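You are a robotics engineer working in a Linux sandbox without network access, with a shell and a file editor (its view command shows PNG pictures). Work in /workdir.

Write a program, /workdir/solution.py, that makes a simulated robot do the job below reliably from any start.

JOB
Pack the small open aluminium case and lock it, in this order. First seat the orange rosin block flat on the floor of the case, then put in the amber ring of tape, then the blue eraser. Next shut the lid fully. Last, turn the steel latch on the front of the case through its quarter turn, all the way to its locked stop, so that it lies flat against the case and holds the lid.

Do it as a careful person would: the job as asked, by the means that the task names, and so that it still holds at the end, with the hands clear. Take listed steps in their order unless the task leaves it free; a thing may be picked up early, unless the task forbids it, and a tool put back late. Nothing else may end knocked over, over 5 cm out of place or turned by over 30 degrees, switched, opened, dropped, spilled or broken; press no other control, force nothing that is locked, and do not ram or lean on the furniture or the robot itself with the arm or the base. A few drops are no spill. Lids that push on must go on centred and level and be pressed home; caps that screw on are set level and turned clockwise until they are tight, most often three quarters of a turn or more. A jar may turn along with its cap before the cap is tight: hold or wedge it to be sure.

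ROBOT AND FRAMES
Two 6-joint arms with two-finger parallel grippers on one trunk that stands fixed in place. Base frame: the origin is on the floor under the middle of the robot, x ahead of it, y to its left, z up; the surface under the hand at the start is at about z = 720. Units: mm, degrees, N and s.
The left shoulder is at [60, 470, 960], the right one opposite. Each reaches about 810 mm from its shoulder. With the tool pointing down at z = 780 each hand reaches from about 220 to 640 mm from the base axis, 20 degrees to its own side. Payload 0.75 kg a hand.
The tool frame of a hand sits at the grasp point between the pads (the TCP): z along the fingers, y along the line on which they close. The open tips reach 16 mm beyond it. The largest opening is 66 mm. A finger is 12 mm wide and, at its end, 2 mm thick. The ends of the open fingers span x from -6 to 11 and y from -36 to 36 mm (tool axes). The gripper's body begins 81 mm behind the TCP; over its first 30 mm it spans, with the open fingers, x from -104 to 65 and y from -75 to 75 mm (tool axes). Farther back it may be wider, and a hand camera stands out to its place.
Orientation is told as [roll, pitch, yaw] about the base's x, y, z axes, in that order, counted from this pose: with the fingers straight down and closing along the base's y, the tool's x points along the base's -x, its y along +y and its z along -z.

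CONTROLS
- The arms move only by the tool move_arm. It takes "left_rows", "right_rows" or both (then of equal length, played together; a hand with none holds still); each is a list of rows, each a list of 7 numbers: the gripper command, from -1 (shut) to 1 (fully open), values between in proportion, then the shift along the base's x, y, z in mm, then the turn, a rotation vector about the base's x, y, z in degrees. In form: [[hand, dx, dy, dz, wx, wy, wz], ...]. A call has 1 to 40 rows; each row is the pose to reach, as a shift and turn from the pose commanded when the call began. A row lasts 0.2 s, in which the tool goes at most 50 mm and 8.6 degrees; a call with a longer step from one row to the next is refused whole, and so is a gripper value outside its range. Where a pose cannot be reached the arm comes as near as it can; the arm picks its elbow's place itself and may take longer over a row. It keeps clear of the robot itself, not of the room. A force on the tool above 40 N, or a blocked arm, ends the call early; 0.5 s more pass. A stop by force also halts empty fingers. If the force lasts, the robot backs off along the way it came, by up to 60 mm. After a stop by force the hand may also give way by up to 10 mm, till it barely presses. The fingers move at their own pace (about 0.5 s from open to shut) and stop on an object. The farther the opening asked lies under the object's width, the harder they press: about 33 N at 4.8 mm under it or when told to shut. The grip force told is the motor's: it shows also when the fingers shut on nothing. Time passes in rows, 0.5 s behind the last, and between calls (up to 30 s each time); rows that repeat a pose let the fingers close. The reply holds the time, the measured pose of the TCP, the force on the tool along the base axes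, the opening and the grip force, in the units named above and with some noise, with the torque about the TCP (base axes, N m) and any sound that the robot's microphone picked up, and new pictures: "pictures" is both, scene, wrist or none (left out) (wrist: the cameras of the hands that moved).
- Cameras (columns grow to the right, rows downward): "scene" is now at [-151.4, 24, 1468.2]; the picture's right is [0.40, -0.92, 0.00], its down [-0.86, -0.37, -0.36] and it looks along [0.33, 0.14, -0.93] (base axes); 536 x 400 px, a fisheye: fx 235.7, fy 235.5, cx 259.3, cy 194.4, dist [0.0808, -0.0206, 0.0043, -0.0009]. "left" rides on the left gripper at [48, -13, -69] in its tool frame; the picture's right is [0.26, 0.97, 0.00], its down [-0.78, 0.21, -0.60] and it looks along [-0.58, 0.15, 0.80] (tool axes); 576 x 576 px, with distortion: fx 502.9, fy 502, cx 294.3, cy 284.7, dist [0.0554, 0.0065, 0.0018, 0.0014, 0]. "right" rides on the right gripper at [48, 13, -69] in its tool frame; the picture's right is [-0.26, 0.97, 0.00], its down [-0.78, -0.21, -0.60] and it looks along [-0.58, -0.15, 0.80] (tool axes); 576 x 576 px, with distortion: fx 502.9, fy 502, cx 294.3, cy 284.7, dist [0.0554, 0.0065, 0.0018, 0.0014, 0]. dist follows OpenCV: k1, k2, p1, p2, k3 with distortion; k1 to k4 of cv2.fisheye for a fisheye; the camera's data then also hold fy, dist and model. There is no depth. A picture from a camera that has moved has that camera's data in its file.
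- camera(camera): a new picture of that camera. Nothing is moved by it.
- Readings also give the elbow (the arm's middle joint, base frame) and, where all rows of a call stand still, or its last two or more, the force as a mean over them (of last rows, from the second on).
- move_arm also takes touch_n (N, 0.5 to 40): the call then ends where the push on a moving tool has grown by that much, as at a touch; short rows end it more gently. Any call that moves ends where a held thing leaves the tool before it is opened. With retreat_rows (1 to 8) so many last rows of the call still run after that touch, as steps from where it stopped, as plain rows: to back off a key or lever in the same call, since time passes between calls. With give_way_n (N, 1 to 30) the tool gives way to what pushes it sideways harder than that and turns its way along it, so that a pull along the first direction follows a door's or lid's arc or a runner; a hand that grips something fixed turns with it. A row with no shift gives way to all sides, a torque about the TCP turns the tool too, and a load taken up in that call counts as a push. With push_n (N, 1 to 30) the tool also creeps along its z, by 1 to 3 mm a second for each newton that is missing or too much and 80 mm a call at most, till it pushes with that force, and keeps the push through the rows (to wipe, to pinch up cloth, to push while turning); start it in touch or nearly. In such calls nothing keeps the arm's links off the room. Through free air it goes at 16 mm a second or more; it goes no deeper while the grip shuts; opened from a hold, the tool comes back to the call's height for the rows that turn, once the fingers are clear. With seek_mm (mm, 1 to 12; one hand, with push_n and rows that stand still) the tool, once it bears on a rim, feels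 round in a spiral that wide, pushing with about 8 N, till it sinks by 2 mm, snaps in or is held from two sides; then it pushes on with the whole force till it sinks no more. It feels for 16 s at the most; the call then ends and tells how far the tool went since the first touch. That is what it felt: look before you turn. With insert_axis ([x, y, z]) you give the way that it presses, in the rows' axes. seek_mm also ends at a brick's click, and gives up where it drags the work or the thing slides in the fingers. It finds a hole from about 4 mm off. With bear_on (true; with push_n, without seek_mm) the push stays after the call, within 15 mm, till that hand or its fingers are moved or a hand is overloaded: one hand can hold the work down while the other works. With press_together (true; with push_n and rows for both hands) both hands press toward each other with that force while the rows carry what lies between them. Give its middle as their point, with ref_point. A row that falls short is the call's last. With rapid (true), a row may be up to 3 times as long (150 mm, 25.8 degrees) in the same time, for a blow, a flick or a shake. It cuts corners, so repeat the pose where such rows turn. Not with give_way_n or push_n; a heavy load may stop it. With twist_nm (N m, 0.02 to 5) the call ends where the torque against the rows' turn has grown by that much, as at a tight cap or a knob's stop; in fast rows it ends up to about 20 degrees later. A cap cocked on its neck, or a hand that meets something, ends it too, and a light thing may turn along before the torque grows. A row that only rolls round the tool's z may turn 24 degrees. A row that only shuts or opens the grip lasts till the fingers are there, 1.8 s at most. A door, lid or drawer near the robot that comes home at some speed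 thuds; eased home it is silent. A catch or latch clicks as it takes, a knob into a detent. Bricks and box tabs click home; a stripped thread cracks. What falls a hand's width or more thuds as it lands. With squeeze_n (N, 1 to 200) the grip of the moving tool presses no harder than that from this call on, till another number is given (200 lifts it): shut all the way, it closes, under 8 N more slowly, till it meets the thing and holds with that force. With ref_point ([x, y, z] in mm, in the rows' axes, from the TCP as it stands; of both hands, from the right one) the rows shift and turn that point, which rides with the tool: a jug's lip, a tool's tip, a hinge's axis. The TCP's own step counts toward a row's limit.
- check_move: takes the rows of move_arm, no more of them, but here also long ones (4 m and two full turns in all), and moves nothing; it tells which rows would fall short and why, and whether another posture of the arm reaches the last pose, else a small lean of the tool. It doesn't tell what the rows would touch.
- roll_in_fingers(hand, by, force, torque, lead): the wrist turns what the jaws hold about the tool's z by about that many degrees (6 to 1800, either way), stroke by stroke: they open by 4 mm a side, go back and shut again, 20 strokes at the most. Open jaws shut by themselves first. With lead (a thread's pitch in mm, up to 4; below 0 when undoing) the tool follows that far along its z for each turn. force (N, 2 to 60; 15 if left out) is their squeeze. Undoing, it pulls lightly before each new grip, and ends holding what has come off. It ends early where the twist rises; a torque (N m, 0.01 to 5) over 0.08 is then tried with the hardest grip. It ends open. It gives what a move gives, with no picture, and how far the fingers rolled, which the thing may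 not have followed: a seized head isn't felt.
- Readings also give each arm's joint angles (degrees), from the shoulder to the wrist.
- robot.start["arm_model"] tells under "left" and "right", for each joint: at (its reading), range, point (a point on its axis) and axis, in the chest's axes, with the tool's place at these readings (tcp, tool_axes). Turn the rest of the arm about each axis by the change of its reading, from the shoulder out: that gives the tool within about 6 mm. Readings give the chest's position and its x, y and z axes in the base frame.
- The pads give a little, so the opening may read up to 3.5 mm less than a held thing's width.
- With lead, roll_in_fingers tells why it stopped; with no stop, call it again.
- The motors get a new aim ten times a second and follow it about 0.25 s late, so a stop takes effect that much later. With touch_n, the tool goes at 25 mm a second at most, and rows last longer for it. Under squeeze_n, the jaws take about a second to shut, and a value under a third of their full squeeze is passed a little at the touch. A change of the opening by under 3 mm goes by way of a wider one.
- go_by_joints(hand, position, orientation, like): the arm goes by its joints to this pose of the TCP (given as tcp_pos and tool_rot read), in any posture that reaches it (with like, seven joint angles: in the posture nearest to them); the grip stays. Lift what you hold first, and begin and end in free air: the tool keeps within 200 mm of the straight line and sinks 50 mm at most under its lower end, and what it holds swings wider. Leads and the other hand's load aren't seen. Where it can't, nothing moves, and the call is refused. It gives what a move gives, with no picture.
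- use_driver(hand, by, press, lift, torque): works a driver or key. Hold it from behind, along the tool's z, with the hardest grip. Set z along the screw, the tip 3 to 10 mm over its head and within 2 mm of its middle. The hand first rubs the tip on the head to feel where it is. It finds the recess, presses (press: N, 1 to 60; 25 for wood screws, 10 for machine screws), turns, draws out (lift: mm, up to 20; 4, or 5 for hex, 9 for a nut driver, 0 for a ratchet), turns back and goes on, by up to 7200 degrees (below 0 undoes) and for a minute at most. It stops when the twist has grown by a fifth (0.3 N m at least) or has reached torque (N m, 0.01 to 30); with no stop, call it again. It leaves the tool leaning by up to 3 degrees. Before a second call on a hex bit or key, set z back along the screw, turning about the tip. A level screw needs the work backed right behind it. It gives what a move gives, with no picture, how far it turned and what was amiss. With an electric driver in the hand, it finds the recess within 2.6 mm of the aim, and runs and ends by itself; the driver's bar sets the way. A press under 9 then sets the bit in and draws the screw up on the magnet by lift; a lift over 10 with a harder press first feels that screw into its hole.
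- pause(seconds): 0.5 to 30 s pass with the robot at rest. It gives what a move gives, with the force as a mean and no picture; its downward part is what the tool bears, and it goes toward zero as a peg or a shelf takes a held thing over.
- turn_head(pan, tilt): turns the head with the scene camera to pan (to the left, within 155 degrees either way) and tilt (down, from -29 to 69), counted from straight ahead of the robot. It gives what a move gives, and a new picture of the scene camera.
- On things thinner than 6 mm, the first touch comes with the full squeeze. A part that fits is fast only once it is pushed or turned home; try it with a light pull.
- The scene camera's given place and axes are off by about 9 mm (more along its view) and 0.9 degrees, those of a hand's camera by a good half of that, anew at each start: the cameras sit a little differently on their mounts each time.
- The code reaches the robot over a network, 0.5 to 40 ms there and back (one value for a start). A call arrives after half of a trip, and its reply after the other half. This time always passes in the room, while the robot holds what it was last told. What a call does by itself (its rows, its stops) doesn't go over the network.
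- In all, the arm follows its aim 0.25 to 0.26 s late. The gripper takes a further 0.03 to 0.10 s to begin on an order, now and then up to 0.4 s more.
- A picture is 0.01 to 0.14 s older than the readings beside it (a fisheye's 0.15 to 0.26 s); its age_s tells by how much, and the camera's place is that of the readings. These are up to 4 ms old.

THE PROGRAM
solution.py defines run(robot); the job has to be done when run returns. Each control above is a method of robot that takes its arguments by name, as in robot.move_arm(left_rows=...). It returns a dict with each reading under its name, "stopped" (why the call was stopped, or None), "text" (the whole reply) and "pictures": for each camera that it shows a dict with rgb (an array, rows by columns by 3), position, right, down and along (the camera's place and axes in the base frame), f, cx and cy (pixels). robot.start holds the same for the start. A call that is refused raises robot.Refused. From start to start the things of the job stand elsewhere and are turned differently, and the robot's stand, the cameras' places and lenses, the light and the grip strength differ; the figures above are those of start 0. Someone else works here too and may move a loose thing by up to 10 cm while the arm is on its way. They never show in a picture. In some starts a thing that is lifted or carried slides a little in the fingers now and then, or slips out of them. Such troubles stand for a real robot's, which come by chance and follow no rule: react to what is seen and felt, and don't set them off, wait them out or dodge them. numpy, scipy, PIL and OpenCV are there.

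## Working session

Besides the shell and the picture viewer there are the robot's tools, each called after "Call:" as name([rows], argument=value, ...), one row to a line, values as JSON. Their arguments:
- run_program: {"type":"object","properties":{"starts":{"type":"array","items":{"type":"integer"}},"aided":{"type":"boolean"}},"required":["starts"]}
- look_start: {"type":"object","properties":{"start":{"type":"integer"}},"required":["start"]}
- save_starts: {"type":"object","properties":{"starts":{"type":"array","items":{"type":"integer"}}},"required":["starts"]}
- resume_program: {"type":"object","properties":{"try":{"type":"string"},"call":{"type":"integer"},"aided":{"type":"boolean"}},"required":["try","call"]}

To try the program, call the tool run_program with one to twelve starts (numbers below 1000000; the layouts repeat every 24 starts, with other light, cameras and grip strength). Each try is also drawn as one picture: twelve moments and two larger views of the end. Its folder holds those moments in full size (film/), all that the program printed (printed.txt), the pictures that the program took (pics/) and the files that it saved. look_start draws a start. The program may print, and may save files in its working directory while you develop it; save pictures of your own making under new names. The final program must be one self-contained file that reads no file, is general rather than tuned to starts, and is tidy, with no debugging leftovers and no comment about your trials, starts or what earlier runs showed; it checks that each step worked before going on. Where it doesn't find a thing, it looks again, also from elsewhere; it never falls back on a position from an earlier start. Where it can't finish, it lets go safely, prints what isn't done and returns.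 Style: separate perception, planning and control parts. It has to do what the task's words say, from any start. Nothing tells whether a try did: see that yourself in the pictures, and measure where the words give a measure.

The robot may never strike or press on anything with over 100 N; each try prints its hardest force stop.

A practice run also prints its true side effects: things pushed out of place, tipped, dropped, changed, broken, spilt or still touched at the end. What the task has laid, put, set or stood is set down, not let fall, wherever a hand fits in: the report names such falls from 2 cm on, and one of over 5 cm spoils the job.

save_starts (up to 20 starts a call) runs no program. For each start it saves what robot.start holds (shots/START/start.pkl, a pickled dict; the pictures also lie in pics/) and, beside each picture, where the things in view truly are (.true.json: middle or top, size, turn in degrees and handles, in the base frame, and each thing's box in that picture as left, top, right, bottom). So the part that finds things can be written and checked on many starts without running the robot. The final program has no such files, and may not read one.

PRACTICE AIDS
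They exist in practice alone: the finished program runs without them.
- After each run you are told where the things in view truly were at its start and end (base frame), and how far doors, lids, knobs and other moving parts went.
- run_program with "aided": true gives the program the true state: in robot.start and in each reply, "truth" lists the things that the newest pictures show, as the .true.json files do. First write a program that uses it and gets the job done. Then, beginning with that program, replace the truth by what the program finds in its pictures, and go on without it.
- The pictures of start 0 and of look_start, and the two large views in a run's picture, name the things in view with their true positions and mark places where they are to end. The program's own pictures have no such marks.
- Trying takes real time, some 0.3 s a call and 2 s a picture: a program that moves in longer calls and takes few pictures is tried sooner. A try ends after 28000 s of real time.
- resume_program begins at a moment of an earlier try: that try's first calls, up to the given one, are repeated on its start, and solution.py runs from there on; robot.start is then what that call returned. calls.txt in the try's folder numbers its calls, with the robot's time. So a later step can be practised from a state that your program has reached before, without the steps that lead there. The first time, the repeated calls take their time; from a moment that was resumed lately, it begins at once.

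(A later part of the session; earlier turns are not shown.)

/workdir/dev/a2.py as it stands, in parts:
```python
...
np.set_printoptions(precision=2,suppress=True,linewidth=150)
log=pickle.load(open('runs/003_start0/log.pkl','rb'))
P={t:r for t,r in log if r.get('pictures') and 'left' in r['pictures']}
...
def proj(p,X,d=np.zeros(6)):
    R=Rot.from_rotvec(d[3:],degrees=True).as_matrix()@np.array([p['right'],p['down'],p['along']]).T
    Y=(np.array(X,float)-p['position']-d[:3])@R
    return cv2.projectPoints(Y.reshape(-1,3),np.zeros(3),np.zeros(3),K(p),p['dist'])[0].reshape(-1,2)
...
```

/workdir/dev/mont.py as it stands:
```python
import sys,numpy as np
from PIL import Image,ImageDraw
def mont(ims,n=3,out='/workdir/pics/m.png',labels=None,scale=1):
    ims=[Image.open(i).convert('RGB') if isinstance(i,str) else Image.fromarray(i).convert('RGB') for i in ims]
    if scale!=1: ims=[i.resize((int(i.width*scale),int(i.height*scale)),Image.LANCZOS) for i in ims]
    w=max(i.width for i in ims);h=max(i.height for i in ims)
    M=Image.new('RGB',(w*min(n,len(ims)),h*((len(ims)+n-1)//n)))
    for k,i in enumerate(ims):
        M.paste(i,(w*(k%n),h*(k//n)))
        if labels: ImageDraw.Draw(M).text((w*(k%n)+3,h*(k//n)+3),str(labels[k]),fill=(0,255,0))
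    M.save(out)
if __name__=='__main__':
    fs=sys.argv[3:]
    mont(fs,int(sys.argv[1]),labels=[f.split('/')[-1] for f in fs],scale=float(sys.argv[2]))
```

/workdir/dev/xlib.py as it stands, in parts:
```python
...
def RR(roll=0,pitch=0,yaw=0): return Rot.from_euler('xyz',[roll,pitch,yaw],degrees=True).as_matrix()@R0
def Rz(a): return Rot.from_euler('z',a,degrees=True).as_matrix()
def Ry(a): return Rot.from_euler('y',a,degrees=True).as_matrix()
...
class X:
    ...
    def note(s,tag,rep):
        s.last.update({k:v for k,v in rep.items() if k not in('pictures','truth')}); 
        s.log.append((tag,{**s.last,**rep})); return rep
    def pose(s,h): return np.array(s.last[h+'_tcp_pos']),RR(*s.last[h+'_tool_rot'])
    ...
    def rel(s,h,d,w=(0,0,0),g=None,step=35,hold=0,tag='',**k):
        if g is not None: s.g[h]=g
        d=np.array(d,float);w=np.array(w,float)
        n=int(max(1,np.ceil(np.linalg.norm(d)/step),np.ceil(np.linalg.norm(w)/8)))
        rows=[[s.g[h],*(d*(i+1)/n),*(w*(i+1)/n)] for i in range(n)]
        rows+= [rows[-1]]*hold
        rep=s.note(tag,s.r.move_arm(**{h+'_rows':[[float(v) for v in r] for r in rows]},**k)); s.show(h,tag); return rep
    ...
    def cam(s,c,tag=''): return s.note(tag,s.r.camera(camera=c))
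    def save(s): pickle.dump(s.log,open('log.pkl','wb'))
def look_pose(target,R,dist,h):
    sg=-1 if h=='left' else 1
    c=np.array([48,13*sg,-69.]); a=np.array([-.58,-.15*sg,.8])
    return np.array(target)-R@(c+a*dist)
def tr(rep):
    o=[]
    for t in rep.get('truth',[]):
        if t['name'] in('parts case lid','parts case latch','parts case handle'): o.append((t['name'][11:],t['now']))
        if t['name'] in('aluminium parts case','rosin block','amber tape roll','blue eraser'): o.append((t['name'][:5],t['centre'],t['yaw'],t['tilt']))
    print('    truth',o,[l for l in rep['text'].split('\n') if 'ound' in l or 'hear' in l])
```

```bash
cd /workdir; D=$(ls -d runs/*|tail -1); cut -c1-260 $D/printed.txt; python3 dev/mont.py 4 0.7 $(ls $D/pics/*left.png | grep -v /000_)
```

```text
 left t 4.1 p [399.5, 202.3, 957.6] r [-0.7, -35.4, -80.0] F [0.4, -1.8, 5.1] w 66.0 0.0 q [25.5, 5.4, 0.0, 110.9, 39.2, 49.2, -77.3] None 
 left t 5.7 p [410.2, 176.7, 848.8] r [-0.7, -35.0, -79.8] F [-3.4, 3.2, 3.6] w 66.0 0.1 q [28.5, 20.6, 0.0, 113.2, 52.5, 35.0, -92.8] None 
 right t 7.5 p [462.4, -71.3, 972.0] r [-0.2, 0.2, 0.1] F [-5.6, -6.8, -1.0] w 0.0 25.7 q [44.7, 57.1, 0.0, 13.7, 0.1, 109.5, 44.6] None 
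 right t 8.2 p [463.0, -70.8, 970.3] r [-0.2, 0.2, 0.1] F [-4.8, -3.8, 1.7] w 0.0 25.5 q [44.7, 57.6, 0.0, 12.9, 0.1, 109.7, 44.6] None 
push right t 9.1 p [464.3, -71.3, 966.5] r [-0.4, 0.4, 0.1] F [-4.0, -2.6, 1.9] w 0.0 25.2 q [44.6, 58.3, 0.0, 12.4, 0.1, 109.9, 44.5] None 
    truth [('rosin', [426.0, -242.0, 728.0], 169.0, 0), ('amber', [271.0, -17.0, 726.0], 30.0, 0), ('blue ', [267.0, 97.0, 724.0], -7.0, 0), ('lid', 100.0), ('latch', 80.0), ('handle', 0.0), ('alumi', [470.0, 0.0, 745.0], -90.0, 0)] []
push right t 10.1 p [465.3, -70.3, 961.6] r [-0.4, 0.5, 0.1] F [-4.4, -2.7, 3.1] w 0.0 25.6 q [44.6, 58.9, 0.0, 12.2, 0.1, 109.6, 44.4] None 
    truth [('rosin', [426.0, -242.0, 728.0], 169.0, 0), ('amber', [271.0, -17.0, 726.0], 30.0, 0), ('blue ', [267.0, 97.0, 724.0], -7.0, 0), ('lid', 100.0), ('latch', 80.0), ('handle', 0.0), ('alumi', [470.0, 0.0, 745.0], -90.0, 0)] []
push right t 11.0 p [466.6, -69.3, 957.0] r [-0.4, 0.5, 0.1] F [-4.0, -2.2, 4.0] w 0.0 26.1 q [44.6, 59.4, 0.0, 12.1, 0.0, 109.2, 44.4] None 
    truth [('rosin', [426.0, -242.0, 728.0], 169.0, 0), ('amber', [271.0, -17.0, 726.0], 30.0, 0), ('blue ', [267.0, 97.0, 724.0], -7.0, 0), ('lid', 100.0), ('latch', 80.0), ('handle', 0.0), ('alumi', [470.0, 0.0, 745.0], -90.0, 0)] []
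push right t 12.2 p [469.0, -67.1, 949.4] r [-0.3, 0.3, 0.1] F [-2.8, -2.2, 4.5] w 0.0 25.7 q [44.6, 60.2, 0.0, 12.0, 0.0, 108.2, 44.4] None 
    truth [('rosin', [426.0, -242.0, 728.0], 169.0, 0), ('amber', [271.0, -17.0, 726.0], 30.0, 0), ('blue ', [267.0, 97.0, 724.0], -7.0, 0), ('lid', 100.0), ('latch', 80.0), ('handle', 0.0), ('alumi', [470.0, 0.0, 745.0], -90.0, 0)] []
push right t 13.1 p [469.5, -65.3, 945.0] r [-0.3, 0.3, 0.1] F [-2.2, -2.5, 3.9] w 0.0 25.5 q [44.6, 60.6, 0.0, 12.1, 0.0, 107.7, 44.5] None 
    truth [('rosin', [426.0, -242.0, 728.0], 169.0, 0), ('amber', [271.0, -17.0, 726.0], 30.0, 0), ('blue ', [267.0, 97.0, 724.0], -7.0, 0), ('lid', 100.0), ('latch', 80.0), ('handle', 0.0), ('alumi', [470.0, 0.0, 745.0], -90.0, 0)] []
push right t 15.0 p [469.4, -52.5, 918.2] r [0.0, 0.0, 0.1] F [-1.7, -1.9, 3.6] w 0.0 25.9 q [45.6, 63.3, 0.0, 12.0, 0.0, 104.7, 45.4] None 
    truth [('rosin', [426.0, -242.0, 728.0], 169.0, 0), ('amber', [271.0, -17.0, 726.0], 30.0, 0), ('blue ', [267.0, 97.0, 724.0], -7.0, 0), ('lid', 100.0), ('latch', 80.0), ('handle', 0.0), ('alumi', [470.0, 0.0, 745.0], -90.0, 0)] []
 right t 15.8 p [468.8, -51.4, 917.5] r [0.0, 0.0, 0.1] F [-0.3, -1.2, 4.0] w 0.0 25.7 q [45.7, 63.4, 0.0, 12.0, 0.0, 104.7, 45.5] None 
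    truth [('rosin', [426.0, -242.0, 728.0], 169.0, 0), ('amber', [271.0, -17.0, 726.0], 30.0, 0), ('blue ', [267.0, 97.0, 724.0], -7.0, 0), ('lid', 100.0), ('latch', 80.0), ('handle', 0.0), ('alumi', [470.0, 0.0, 745.0], -90.0, 0)] []
```

View /workdir/pics/m.png

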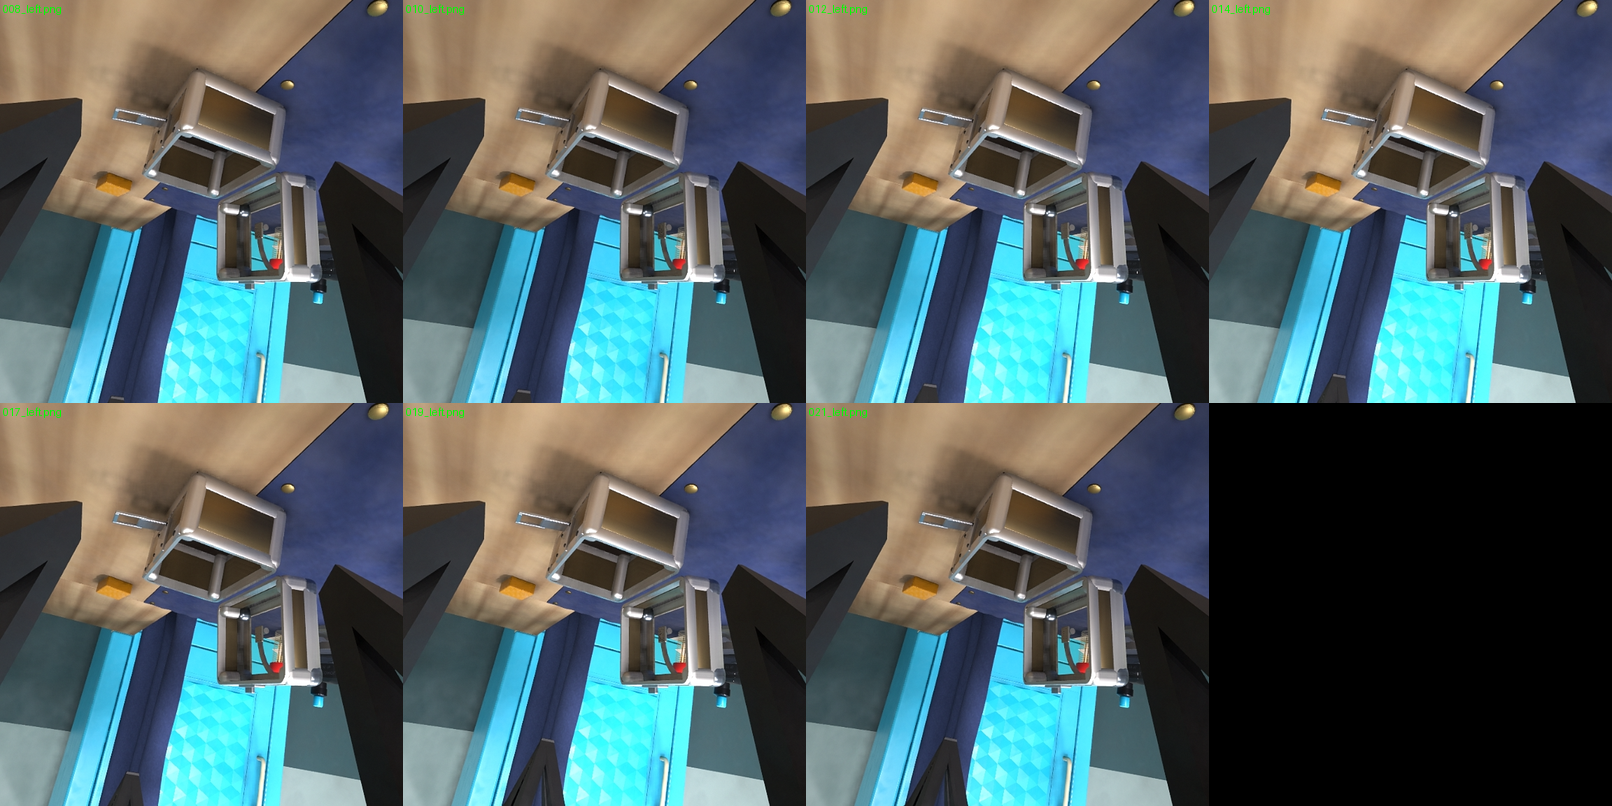

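```bash
cd /workdir; cat > dev/a3.py <<'E'
import sys; sys.path.insert(0,'dev')
from xlib import *
from mont import mont
log=pickle.load(open('runs/003_start0/log.pkl','rb'))
P={t:r for t,r in log if r.get('pictures') and 'left' in r['pictures']}
def K(p): return np.array([[p['f'],0,p['cx']],[0,p['fy'],p['cy']],[0,0,1]])
def proj(p,X,d=np.array([2,-1,1,-1.3,.9,1.4])):
    R=Rot.from_rotvec(d[3:],degrees=True).as_matrix()@np.array([p['right'],p['down'],p['along']]).T
    Y=(np.array(X,float)-p['position']-d[:3])@R
    return cv2.projectPoints(Y.reshape(-1,3),np.zeros(3),np.zeros(3),K(p),p['dist'])[0].reshape(-1,2)
ims=[];k=4
for t,ax,off in [('g0',0,(0,42,0)),('g2',1,(-5,0,0))]:
    r=P[t];p=r['pictures']['left'];R=RR(*r['right_tool_rot'])
    a,z=np.meshgrid(np.arange(-115,95,1/k),np.arange(-170,40,1/k))
    T=np.zeros(a.shape+(3,))+off;T[...,ax]=a;T[...,2]=z
    uv=proj(p,T.reshape(-1,3)@R.T+r['right_tcp_pos']).reshape(a.shape+(2,)).astype('f4')
    im=cv2.remap(p['rgb'],uv,None,cv2.INTER_CUBIC); im=(255*(im/255.)**.6).astype('u1')
    for v in range(-100,100,20):
        u=(v+115)*k;im[::4,u]=(255,0,0);cv2.putText(im,str(v),(u,12),0,.4,(255,0,0))
    for v in range(-160,40,20):
        u=(v+170)*k;im[u,::4]=(255,0,0);cv2.putText(im,str(v),(2,u),0,.4,(255,0,0))
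    ims.append(im)
mont(ims,2)
E
python3 dev/a3.py
```

```text
(no output)
```

View /workdir/pics/m.png

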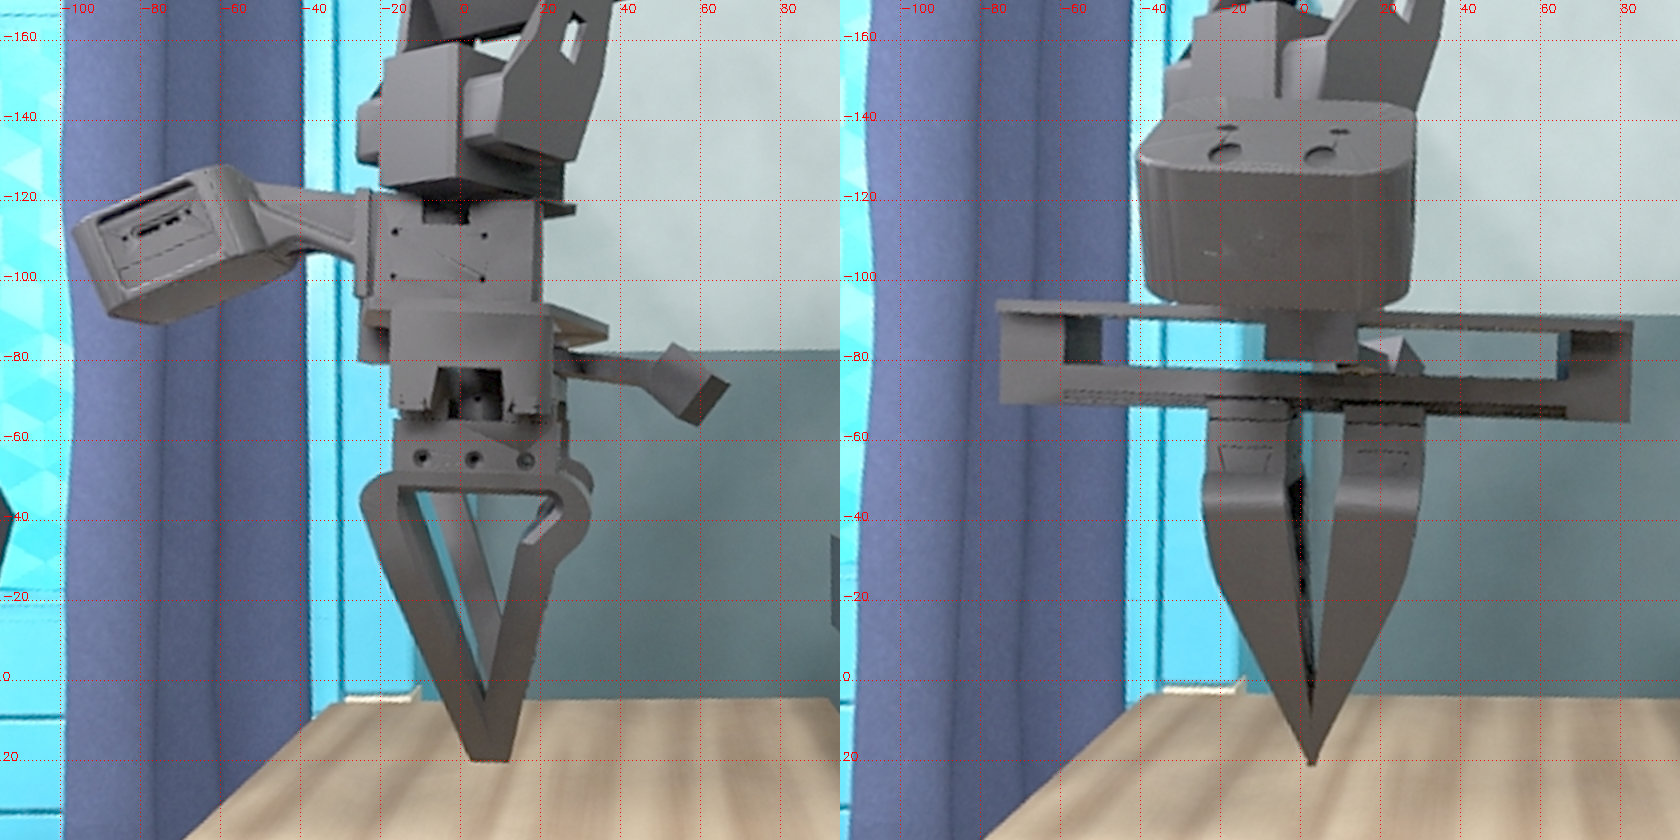

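```bash
cd /workdir; cat >> dev/xlib.py <<'E'
from scipy.spatial.transform import Slerp
UP=305.94; UPA=11.31; FORE=300.; HAND=199.8
def sgn(h): return 1 if h=='right' else -1
def fk(h,q):
    s=sgn(h); S=np.array([60,-470.*s,960]); A=Rz(s*q[0])
    e=S+A@Ry(q[1]+UPA)@[0,0,UP]; F=A@Ry(q[1]+q[2]); w=e+F@[0,0,FORE]
    R=F@Rz(s*q[3])@Ry(q[4])@Rz(s*q[5])
    return w+R[:,2]*HAND,R
def ik(h,p,R):
    s=sgn(h); S=np.array([60,-470.*s,960]); w=np.array(p)-R[:,2]*HAND-S
    a=np.degrees(np.arctan2(w[1],w[0])); r=np.hypot(w[0],w[1]); d=np.linalg.norm(w)
    bend=np.degrees(np.arccos(np.clip((d*d-UP*UP-FORE*FORE)/(2*UP*FORE),-1,1)))
    b=np.radians(bend); up=np.degrees(np.arctan2(r,w[2])-np.arctan2(FORE*np.sin(b),UP+FORE*np.cos(b)))
    M=(Rz(a)@Ry(up+bend)).T@R
    e=Rot.from_matrix(M).as_euler('ZYZ',degrees=True)
    return np.array([s*a,up-UPA,bend+UPA,s*e[0],e[1],s*e[2]])
def qread(l,h): return np.delete(np.array(l[h+'_joint angles']),2)
def axes(z,y):
    z=np.array(z,float);z/=np.linalg.norm(z);y=np.array(y,float);y-=z*(y@z);y/=np.linalg.norm(y);return np.c_[np.cross(y,z),y,z]
class Y(X):
    quiet=False
    def __init__(s,robot):
        super().__init__(robot); s.c={h:s.pose(h) for h in('left','right')}; s.rec=[]
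    def show(s,h,tag=''):
        if not s.quiet: super().show(h,tag)
    def to(s,h,p,R,**k):
        p0,Ra=s.c[h]; p=np.array(p,float)
        r=s.rel(h,p-p0,Rot.from_matrix(R@Ra.T).as_rotvec(degrees=True),**k); s.c[h]=(p,R)
        s.log[-1][1]['cmd']=(h,p,R); return r
E
cat > dev/a4.py <<'E'
import sys; sys.path.insert(0,'dev')
from xlib import *
np.set_printoptions(precision=2,suppress=True,linewidth=150)
log=pickle.load(open('runs/003_start0/log.pkl','rb'))
for t,l in log[3:12:2]:
  for h in('left','right'):
    p,R=fk(h,qread(l,h)); Rm=RR(*l[h+'_tool_rot'])
    print(h,p-l[h+'_tcp_pos'],Rot.from_matrix(R@Rm.T).as_rotvec(degrees=True),ik(h,l[h+'_tcp_pos'],Rm)-qread(l,h))
E
python3 dev/a4.py
cat > dev/e3.py <<'E'
def run(robot):
    x=Y(robot); rng=np.random.default_rng(0)
    try:
        R=RR(0,-35,-80)
        x.to('left',[400,200,950],R)
        x.to('left',look_pose([470,0,790],R,280,'left'),R)
        x.quiet=True
        R=RR(0,-18,0); p=np.array([400,-120,880.])
        x.to('right',p,R,tag='fr'); q0=ik('right',p,R)
        x.note('pause',robot.pause(seconds=2)); x.log[-1][1]['cmd']=('right',p,R)
        for a in [3,2.5,2,1.5,1,.5,0,-.5,-1,-3,-2.5,-2,-1.5,-1,-.5,0,.5,1,3,3,3]:
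            x.to('right',*fk('right',q0+a*np.array([1,1,-1,1,1,1])),tag='fr',hold=1)
        x.quiet=False
        R=axes([.37,.78,-.5],[-1,0,0])
        x.to('right',[480,-160,900],R,g=-1)
        x.to('right',np.array([585,-110,835])-R[:,2]*16,R)
        for X_ in (585,565,550,535,520,505,490):
            x.to('right',np.array([X_,-35,828])-R[:,2]*16,R,step=5,tag='push'); tr(x.cam('left'))
        x.to('right',np.array([510,-80,870]),R); tr(x.cam('left'))
    finally: x.save()
E
cat dev/xlib.py dev/e3.py > solution.py
```

```text
left [ 0.09 -0.09 -0.71] [ 0.08  0.05 -0.04] [-0.01 -0.42  0.69 -0.02 -0.36 -0.05]
right [0.02 0.44 0.39] [-0.01  0.02  0.09] [-0.06 -0.04  0.12 -0.01 -0.11  0.03]
left [-0.2  -0.41 -0.06] [-0.03  0.07 -0.07] [-0.01 -0.04  0.08 -0.11  0.    0.12]
right [ 0.66  0.17 -0.26] [ 0.05  0.04 -0.02] [ 0.1  -0.13  0.09 -0.07  0.04  0.11]
left [-0.35 -0.22 -0.68] [ 0.06 -0.   -0.04] [-0.08 -0.07 -0.03 -0.05  0.07  0.09]
right [ 0.21  0.56 -0.21] [0.05 0.04 0.08] [-0.01 -0.11  0.08 -0.07  0.03  0.1 ]
left [-0.17 -0.35 -0.46] [ 0.12 -0.02 -0.13] [-0.08 -0.08  0.09  0.17  0.05 -0.09]
right [0.65 0.26 0.15] [0.01 0.05 0.05] [ 0.06 -0.1   0.22 -0.06 -0.14  0.14]
left [ 0.11 -0.16 -0.13] [0.01 0.   0.06] [-0.03 -0.02  0.   -0.07  0.07  0.  ]
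right [ 0.11  0.19 -0.66] [-0.07 -0.03  0.09] [-0.03 -0.12  0.07  0.07  0.01  0.02]
```

Call:
run_program(starts=[0], aided=true)

```text
start 0: the program ran to its end; ended at 43 s after 43 calls; force stops 0; side effects: none; picture: runs/005_start0/film.png
truly, at the start (base frame, mm): rosin block middle [426.0, -242.0, 728.0], turned 169.0 degrees; parts case top [470.0, 0.0, 723.0], turned -90.0 degrees; amber tape roll middle [271.0, -17.0, 726.0], turned 30.0 degrees; blue eraser middle [267.0, 97.0, 724.0], turned -7.0 degrees; parts case lid middle [537.0, 0.0, 805.0], turned to 100.0 degrees (shut 0.0, open 100.0); parts case latch middle [415.0, 0.0, 743.0], turned to 80.0 degrees (shut 0.0, open 80.0); parts case handle middle [554.0, 0.0, 817.0], turned to 0.0 degrees (shut 0.0, open 178.0); aluminium parts case middle [470.0, 0.0, 745.0], turned -90.0 degrees; navy curtain middle [574.0, -482.0, 1033.0], its own corners [[554.0, -649.0, 153.0], [583.0, -308.0, 154.0], [587.0, -305.0, 1910.0], [569.0, -650.0, 1910.0]], 2% lying open
truly, at the end (base frame, mm): rosin block middle [426.0, -242.0, 728.0], turned 169.0 degrees; amber tape roll middle [271.0, -17.0, 726.0], turned 30.0 degrees; blue eraser middle [267.0, 97.0, 724.0], turned -7.0 degrees; parts case lid middle [530.0, 44.0, 805.0], turned to 100.0 degrees (shut 0.0, open 100.0); parts case latch middle [412.0, 16.0, 743.0], turned to 80.0 degrees (shut 0.0, open 80.0); aluminium parts case middle [465.0, 29.0, 745.0], turned -77.0 degrees; parts case handle middle [547.0, 48.0, 817.0], turned to 0.2 degrees (shut 0.0, open 178.0); glass screen guard middle [602.0, 171.0, 720.0], turned 142.0 degrees; sealed cleaner tin middle [679.0, 73.0, 788.0], turned 83.0 degrees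; repair book cover middle [595.0, 338.0, 734.0], turned to -0.0 degrees (shut 0.0, open 180.0); repair book middle [595.0, 338.0, 727.0], turned 86.0 degrees; alcohol bottle cap middle [719.0, -152.0, 822.0], turned 72.0 degrees; alcohol bottle middle [719.0, -152.0, 766.0], turned 72.0 degrees; phone display middle [727.0, 67.0, 792.0], turned 173.0 degrees; toothpick middle [705.0, -215.0, 753.0], turned 90.0 degrees; toothpick pot cap middle [709.0, -226.0, 784.0], turned 90.0 degrees
truly, parts that move: parts case lid turns from 0 (shut) to 100 (open) degrees: 100 at the start, 100 to 100 on the way, 100 at the end; parts case latch turns from 0 (shut) to 80 (open) degrees: 80 at the start, 80 to 80 on the way, 80 at the end; parts case handle turns from 0 (shut) to 178 (open) degrees: 0 at the start, 0 to 0.2 on the way, 0.2 at the end; repair book cover turns from 0 (shut) to 180 (open) degrees: -0 at the start, -0 to -0 on the way, -0 at the end; lamp lower arm turns from -15 (shut) to 35 (open) degrees: -0 at the start, -0 to -0 on the way, -0 at the end; nipper handle turns from 0 (shut) to 28 (open) degrees: -0 at the start, -0 to -0 on the way, -0 at the end
[426.0, -242.0, 728.0], 169.0, 0), ('amber', [271.0, -17.0, 726.0], 30.0, 0), ('blue ', [267.0, 97.0, 724.0], -7.0, 0), ('lid', 100.0), ('latch', 80.0), ('handle', 0.2), ('alumi', [465.0, 29.0, 745.0], -77.0, 0)] []
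push right t 37.4 p [498.9, -28.1, 800.0] r [0.8, -40.9, 42.8] F [15.7, 13.6, -7.3] w 0.0 25.2 q [45.5, 44.5, 0.0, 82.6, -4.3, 12.0, 6.2] None 
    truth [('rosin', [426.0, -242.0, 728.0], 169.0, 0), ('amber', [271.0, -17.0, 726.0], 30.0, 0), ('blue ', [267.0, 97.0, 724.0], -7.0, 0), ('lid', 100.0), ('latch', 80.0), ('alumi', [465.0, 29.0, 745.0], -77.0, 0), ('handle', 0.2)] []
push right t 38.5 p [484.4, -28.2, 800.7] r [0.7, -41.0, 43.0] F [13.9, 15.4, -7.4] w 0.0 26.1 q [46.7, 42.9, 0.0, 85.9, -9.9, 10.5, 12.5] None 
    truth [('rosin', [426.0, -242.0, 728.0], 169.0, 0), ('amber', [271.0, -17.0, 726.0], 30.0, 0), ('blue ', [267.0, 97.0, 724.0], -7.0, 0), ('lid', 100.0), ('latch', 80.0), ('alumi', [465.0, 29.0, 745.0], -77.0, 0), ('handle', 0.2)] []
push right t 39.6 p [470.2, -27.9, 801.4] r [0.6, -41.1, 43.1] F [11.2, 14.9, -7.5] w 0.0 26.1 q [48.0, 41.4, 0.0, 88.9, -17.2, 9.2, 20.7] None 
    truth [('rosin', [426.0, -242.0, 728.0], 169.0, 0), ('amber', [271.0, -17.0, 726.0], 30.0, 0), ('blue ', [267.0, 97.0, 724.0], -7.0, 0), ('lid', 100.0), ('latch', 80.0), ('alumi', [465.0, 29.0, 745.0], -77.0, 0), ('handle', 0.2)] []
push right t 41.0 p [455.4, -29.1, 801.7] r [0.4, -41.2, 43.0] F [11.0, 13.9, -8.5] w 0.0 25.7 q [49.4, 39.8, 0.0, 92.1, -27.7, 8.0, 32.2] None 
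    truth [('rosin', [426.0, -242.0, 728.0], 169.0, 0), ('amber', [271.0, -17.0, 726.0], 30.0, 0), ('blue ', [267.0, 97.0, 724.0], -7.0, 0), ('lid', 100.0), ('latch', 80.0), ('alumi', [465.0, 29.0, 745.0], -77.0, 0), ('handle', 0.2)] []
push right t 42.1 p [441.1, -29.1, 804.4] r [0.4, -41.3, 43.0] F [9.4, 14.2, -9.8] w 0.0 26.2 q [50.8, 38.2, 0.0, 94.8, -38.4, 7.6, 43.9] None 
    truth [('rosin', [426.0, -242.0, 728.0], 169.0, 0), ('amber', [271.0, -17.0, 726.0], 30.0, 0), ('blue ', [267.0, 97.0, 724.0], -7.0, 0), ('lid', 100.0), ('latch', 80.0), ('alumi', [465.0, 29.0, 745.0], -77.0, 0), ('handle', 0.2)] []
 right t 43.3 p [462.8, -56.5, 839.4] r [0.8, -41.7, 43.2] F [11.2, 12.8, -7.2] w 0.0 25.7 q [46.1, 32.9, 0.0, 96.6, -7.0, 9.0, 9.0] None 
    truth [('rosin', [426.0, -242.0, 728.0], 169.0, 0), ('amber', [271.0, -17.0, 726.0], 30.0, 0), ('blue ', [267.0, 97.0, 724.0], -7.0, 0), ('lid', 100.0), ('latch', 80.0), ('alumi', [465.0, 29.0, 745.0], -77.0, 0), ('handle', 0.2)] []
```

```bash
cd /workdir; D=$(ls -d runs/*|tail -1); python3 dev/mont.py 4 0.7 $(ls $D/pics/*left.png | grep -v /000_); cat > dev/a5.py <<'E'
import sys; sys.path.insert(0,'dev')
from xlib import *
np.set_printoptions(precision=2,suppress=True,linewidth=150)
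log=pickle.load(open(sys.argv[1]+'/log.pkl','rb'))
def jac(h,q):
    p,R=fk(h,q);J=[]
    for i in range(6):
        p2,R2=fk(h,q+np.eye(6)[i]*.01);J.append(np.r_[(p2-p)/1000,Rot.from_matrix(R2@R.T).as_rotvec()]/np.radians(.01))
    return np.array(J)
for t,l in log:
    if t in('fr','pause'):
        h,p,R=l['cmd'];q=qread(l,h);qc=ik(h,p,R)
        print('%.1f'%qc[0],qc-q,jac(h,q)@np.r_[l[h+'_ft_force'],l[h+'_torque']],np.array(l[h+'_tcp_pos'])-p)
E
python3 dev/a5.py $D
```

```text
51.5 [ 0.31  1.2  -0.4  -0.5  -0.19  0.85] [-0.75 -3.2  -3.05 -0.48 -0.63  0.08] [ 0.3 -2.6  8.1]
51.5 [ 0.31  1.1  -0.5  -0.1   0.21  0.55] [-0.39 -2.05 -2.14 -0.3  -0.44  0.03] [ 0.4 -2.7  6.6]
54.5 [ 0.21  0.9  -1.3   0.2   0.51  0.45] [-0.94  2.02  6.    0.2   3.23 -0.05] [-0.87 -5.17  1.42]
54.0 [ 0.01  0.3  -0.7  -0.2   0.21 -0.05] [ 0.92 -1.14 -1.77  0.25 -0.58  0.09] [-2.31 -2.47 -0.57]
53.5 [-0.09 -0.2  -0.3  -0.2   0.01  0.15] [ 1.2  -1.92 -4.39  0.08 -2.11  0.12] [-2.08 -1.33 -2.97]
53.0 [ 0.01 -0.7  -0.3  -0.3   0.21  0.25] [ 1.33 -1.38 -5.15  0.05 -2.81  0.13] [-1.89 -1.65 -6.98]
52.5 [-0.09 -1.   -0.5  -0.1   0.31  0.05] [ 1.73 -0.25 -5.6   0.12 -3.55  0.09] [ -3.42  -2.14 -10.68]
52.0 [-0.19 -1.3  -0.   -0.1  -0.19  0.15] [ 1.01  0.23 -4.6  -0.02 -3.18  0.11] [ -3.1   -1.38 -11.29]
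51.5 [-0.29 -1.   -0.4  -0.1   0.21 -0.15] [ 1.37 -0.49 -5.43  0.   -3.3   0.12] [ -4.3  -1.2 -10.3]
51.0 [-0.29 -1.1  -0.2  -0.2  -0.29  0.05] [ 1.07 -0.09 -5.26 -0.07 -3.3   0.13] [ -4.33  -1.58 -10.41]
50.5 [ 0.11 -0.9  -0.5  -0.4   0.31  0.25] [ 1.13 -0.35 -5.37 -0.05 -3.26  0.12] [-3.   -2.43 -9.92]
48.5 [ 0.01 -1.2  -0.4  -0.3   0.01  0.25] [ 1.56  0.39 -4.72  0.09 -3.16  0.11] [ -3.16  -2.45 -11.66]
49.0 [ 0.21 -0.6  -0.9   0.2   0.51  0.35] [-0.47  1.8   0.62 -0.05 -0.36 -0.03] [-1.78 -4.51 -9.15]
49.5 [ 0.21 -0.1  -1.4   0.1   0.91  0.25] [-0.63  2.32  2.65 -0.    0.76 -0.12] [-2.42 -5.05 -7.34]
50.0 [ 0.21  0.4  -1.6   0.2   0.81  0.15] [-0.56  2.14  5.04  0.31  2.32 -0.11] [-2.6  -5.85 -4.13]
50.5 [ 0.11  0.9  -1.6   0.3   0.91  0.45] [-0.62  2.08  5.85  0.41  2.9  -0.09] [-2.3  -4.83 -0.22]
51.0 [ 0.11  1.1  -1.7   0.1   0.71  0.35] [-0.84  1.35  5.24  0.2   3.07 -0.1 ] [-2.83 -5.38  1.49]
51.5 [-0.09  1.   -1.6   0.5   0.71 -0.25] [-1.31  1.36  5.57  0.1   3.05 -0.1 ] [-3.3 -4.6  1.2]
52.0 [ 0.01  1.1  -1.4   0.    0.51  0.15] [-0.72  1.04  4.66  0.16  2.57 -0.13] [-3.1  -4.28  2.01]
52.5 [ 0.01  1.   -1.5   0.4   0.71  0.05] [-0.88  1.82  6.04  0.29  3.19 -0.07] [-2.92 -4.54  1.82]
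54.5 [-0.09  1.   -1.4   0.5   0.51 -0.25] [-1.19  1.48  5.75  0.06  3.21 -0.08] [-2.77 -3.77  2.32]
54.5 [-0.19  0.9  -1.1   0.3   0.21 -0.25] [-0.46  1.61  5.7   0.36  3.13 -0.01] [-3.17 -2.97  2.62]
54.5 [-0.19  0.9  -1.1   0.3   0.21 -0.25] [-1.    1.66  5.54  0.13  3.04 -0.03] [-3.07 -2.77  2.72]
```

View /workdir/pics/m.png

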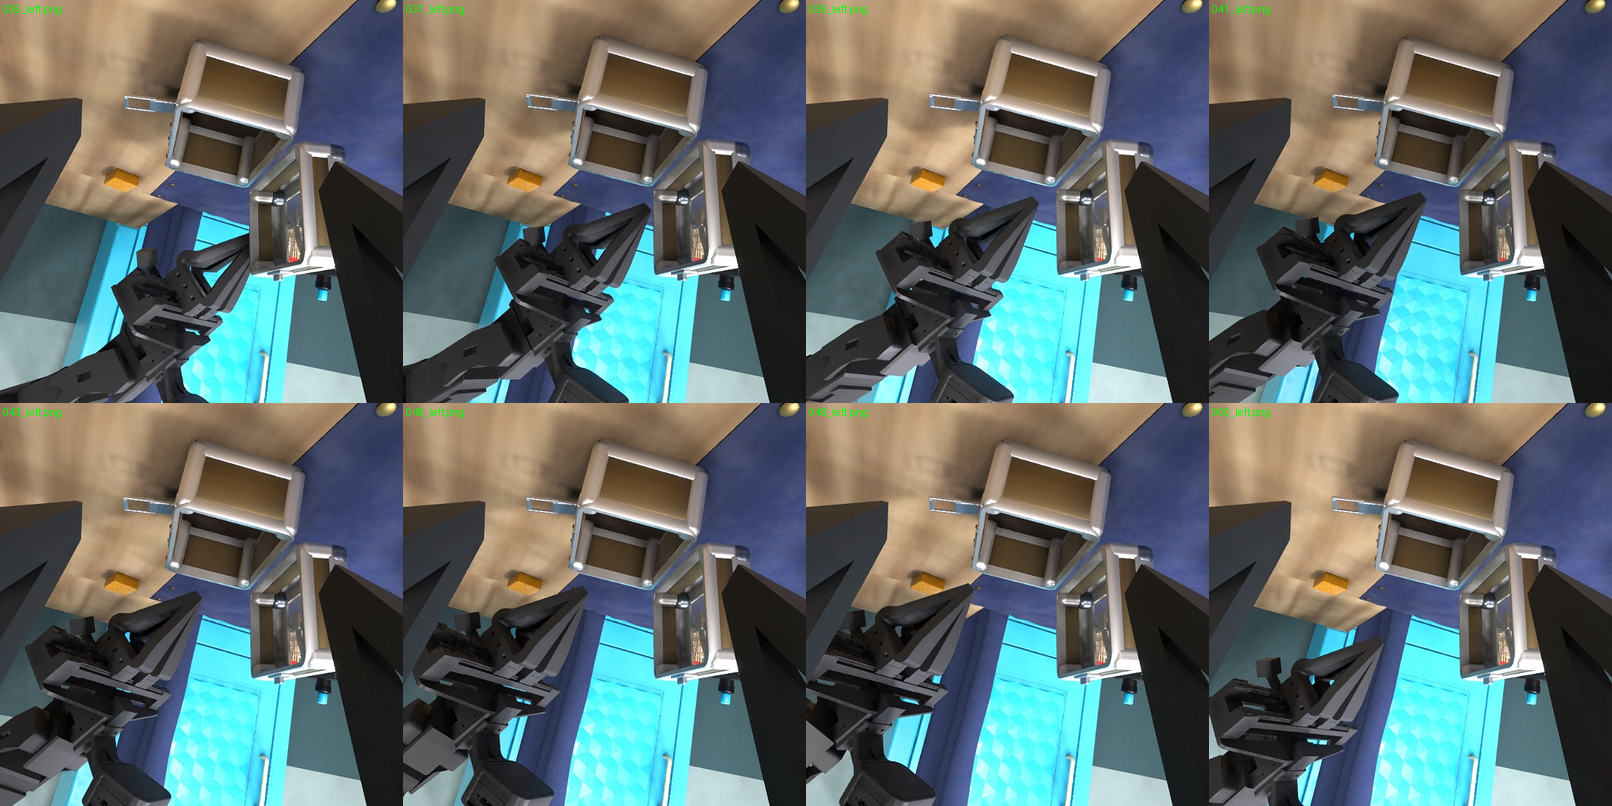

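```bash
cd /workdir; D=$(ls -d runs/*|tail -1); python3 - $D <<'E'
import sys; sys.path.insert(0,'dev')
from xlib import *
np.set_printoptions(precision=1,suppress=True,linewidth=150)
log=pickle.load(open(sys.argv[1]+'/log.pkl','rb'))
for t,l in log[25:32]:
    if 'cmd' in l and 'time_s' in l['text']:
        h,p,R=l['cmd'];print(t,p,ik(h,p,R),l[h+'_tcp_pos'],qread(l,h),l['stopped'],[x for x in l['text'].split('\n') if not x.startswith(('left_','right_','chest','head'))])
E
```

```text
fr [376.8 -97.8 866.8] [ 54.5  27.8  89.4 -14.7  55.7  64. ] [373.7, -100.6, 869.5] [ 54.7  26.9  90.5 -15.   55.5  64.3] None ['time_s: 27.5', "right joints allow a turn about the tool's z of: [110.0, -240.0]"]
 [ 480. -160.  900.] [  24.    22.2  113.5  102.    35.2 -141.3] [434.0, -135.7, 876.4] [ 40.7  17.6 114.7  24.8   6.8 -26.5] None ['time_s: 29.9', "right hand out of reach, approached as far as the arm can: row 8 (row 8: the arm can't take that pose from this posture; short by 9.0 mm and 6.0 degrees)", "right joints allow a turn about the tool's z of: [210.0, -150.0]"]
 [ 579.1 -122.5  843. ] [  23.3   44.2   85.1   92.4   34.9 -130.1] [530.0, -100.2, 827.5] [ 36.3  37.4  91.4  33.1  10.3 -37.7] None ['time_s: 31.2', "right joints allow a turn about the tool's z of: [220.0, -140.0]"]
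push [579.1 -47.5 836. ] [  30.9   50.6   73.4   88.5   28.7 -120.2] [535.8, -29.2, 820.5] [42.5 46.2 75.6  4.1 15.5 -4.1] None ['time_s: 34.9', "right joints allow a turn about the tool's z of: [180.0, -170.0]"]
push [559.1 -47.5 836. ] [  32.1   47.7   79.4   95.    27.9 -126.8] [514.5, -27.9, 801.3] [44.2 46.2 79.   0.1 13.8  0.8] None ['time_s: 36.2', "right joints allow a turn about the tool's z of: [170.0, -180.0]"]
```

```bash
cd /workdir; cat >> dev/xlib.py <<'E'
def qto(x,qs,g=None,hold=2,tag='',**k):
    rows={};n=1
    for h,q in qs.items():
        q0=ik(h,*x.c[h]); P=[fk(h,q0+(q-q0)*t) for t in np.linspace(0,1,21)]
        m=max(max(np.linalg.norm(a[0]-b[0])/40,np.degrees(Rot.from_matrix(a[1]@b[1].T).magnitude())/8) for a,b in zip(P,P[1:]))
        n=max(n,int(np.ceil(m*20)))
    for h,q in qs.items():
        if g is not None: x.g[h]=g
        p0,Ra=x.c[h];q0=ik(h,p0,Ra);rr=[]
        for i in range(n):
            p,R=fk(h,q0+(q-q0)*(i+1)/n); rr.append([float(v) for v in [x.g[h],*(p-p0),*Rot.from_matrix(R@Ra.T).as_rotvec(degrees=True)]])
        rows[h+'_rows']=rr+[rr[-1]]*hold; x.c[h]=fk(h,q)
    r=x.note(tag,x.r.move_arm(**rows,**k)); x.log[-1][1]['qc']=dict(qs)
    if r['stopped'] or 'reach' in r['text']:
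        print(tag,r['stopped'],[l for l in r['text'].split('\n') if 'reach' in l])
        for h in qs: x.c[h]=x.pose(h)
    return r
def truth(x):
    T={}
    for _,l in x.log:
        for t in l.get('truth',[]): T[t['name']]=t
    return T
def okq(q): return q[2]>30 and 18<q[4]<122 and q[1]<68 and abs(q[5])<170
E
cat > dev/e4.py <<'E'
def run(robot):
    x=Y(robot); rng=np.random.default_rng(0)
    try:
        park={h:ik(h,[300,-260*sgn(h),900],RR()) for h in('left','right')}
        qto(x,park,tag='park',pictures='wrist')
        x.note('head',robot.turn_head(pan=0,tilt=56))
        for P,R in [([300,260,900],RR()),([300,120,790],RR(0,-15,0)),([450,150,830],RR(0,0,0))]:
            q={h:ik(h,np.array(P)*[1,-sgn(h),1],R) for h in park}
            for a in(-3,0,3,0): qto(x,{h:q[h]+a*np.array([.8,.8,-1,1,1,1]) for h in q},tag='fr%d'%a,hold=3)
        qto(x,park)
        T=truth(x); C=np.array(T['aluminium parts case']['centre'])+[0,0,25]
        for h in park:
            s=sgn(h)
            for R,d in [(RR(0,-18,0),250),(RR(0,-18,0),170),(RR(0,0,0),210),(RR(0,-10,45*s),210),(RR(0,-20,80*s),220),(Rz(40*s)@Ry(-25)@Rz(150*s),210)]:
                q=ik(h,look_pose(C,R,d,h),R)
                if okq(q): qto(x,{h:q},tag='case',pictures='wrist')
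            qto(x,{h:park[h]})
            for n in (['rosin block'] if h=='right' else ['amber tape roll','blue eraser']):
                if n not in T: continue
                R=RR(0,-10,0)
                qto(x,{h:ik(h,np.array(T[n]['centre'])+[-30,0,130],R)})
                qto(x,{h:ik(h,np.array(T[n]['centre'])+[-30,0,70],R)},tag=n,pictures='wrist')
            qto(x,{h:park[h]})
        qto(x,park,g=0,hold=3,tag='f33',pictures='wrist')
    finally: x.save()
E
cat dev/xlib.py dev/e4.py > solution.py
```

```text
(no output)
```

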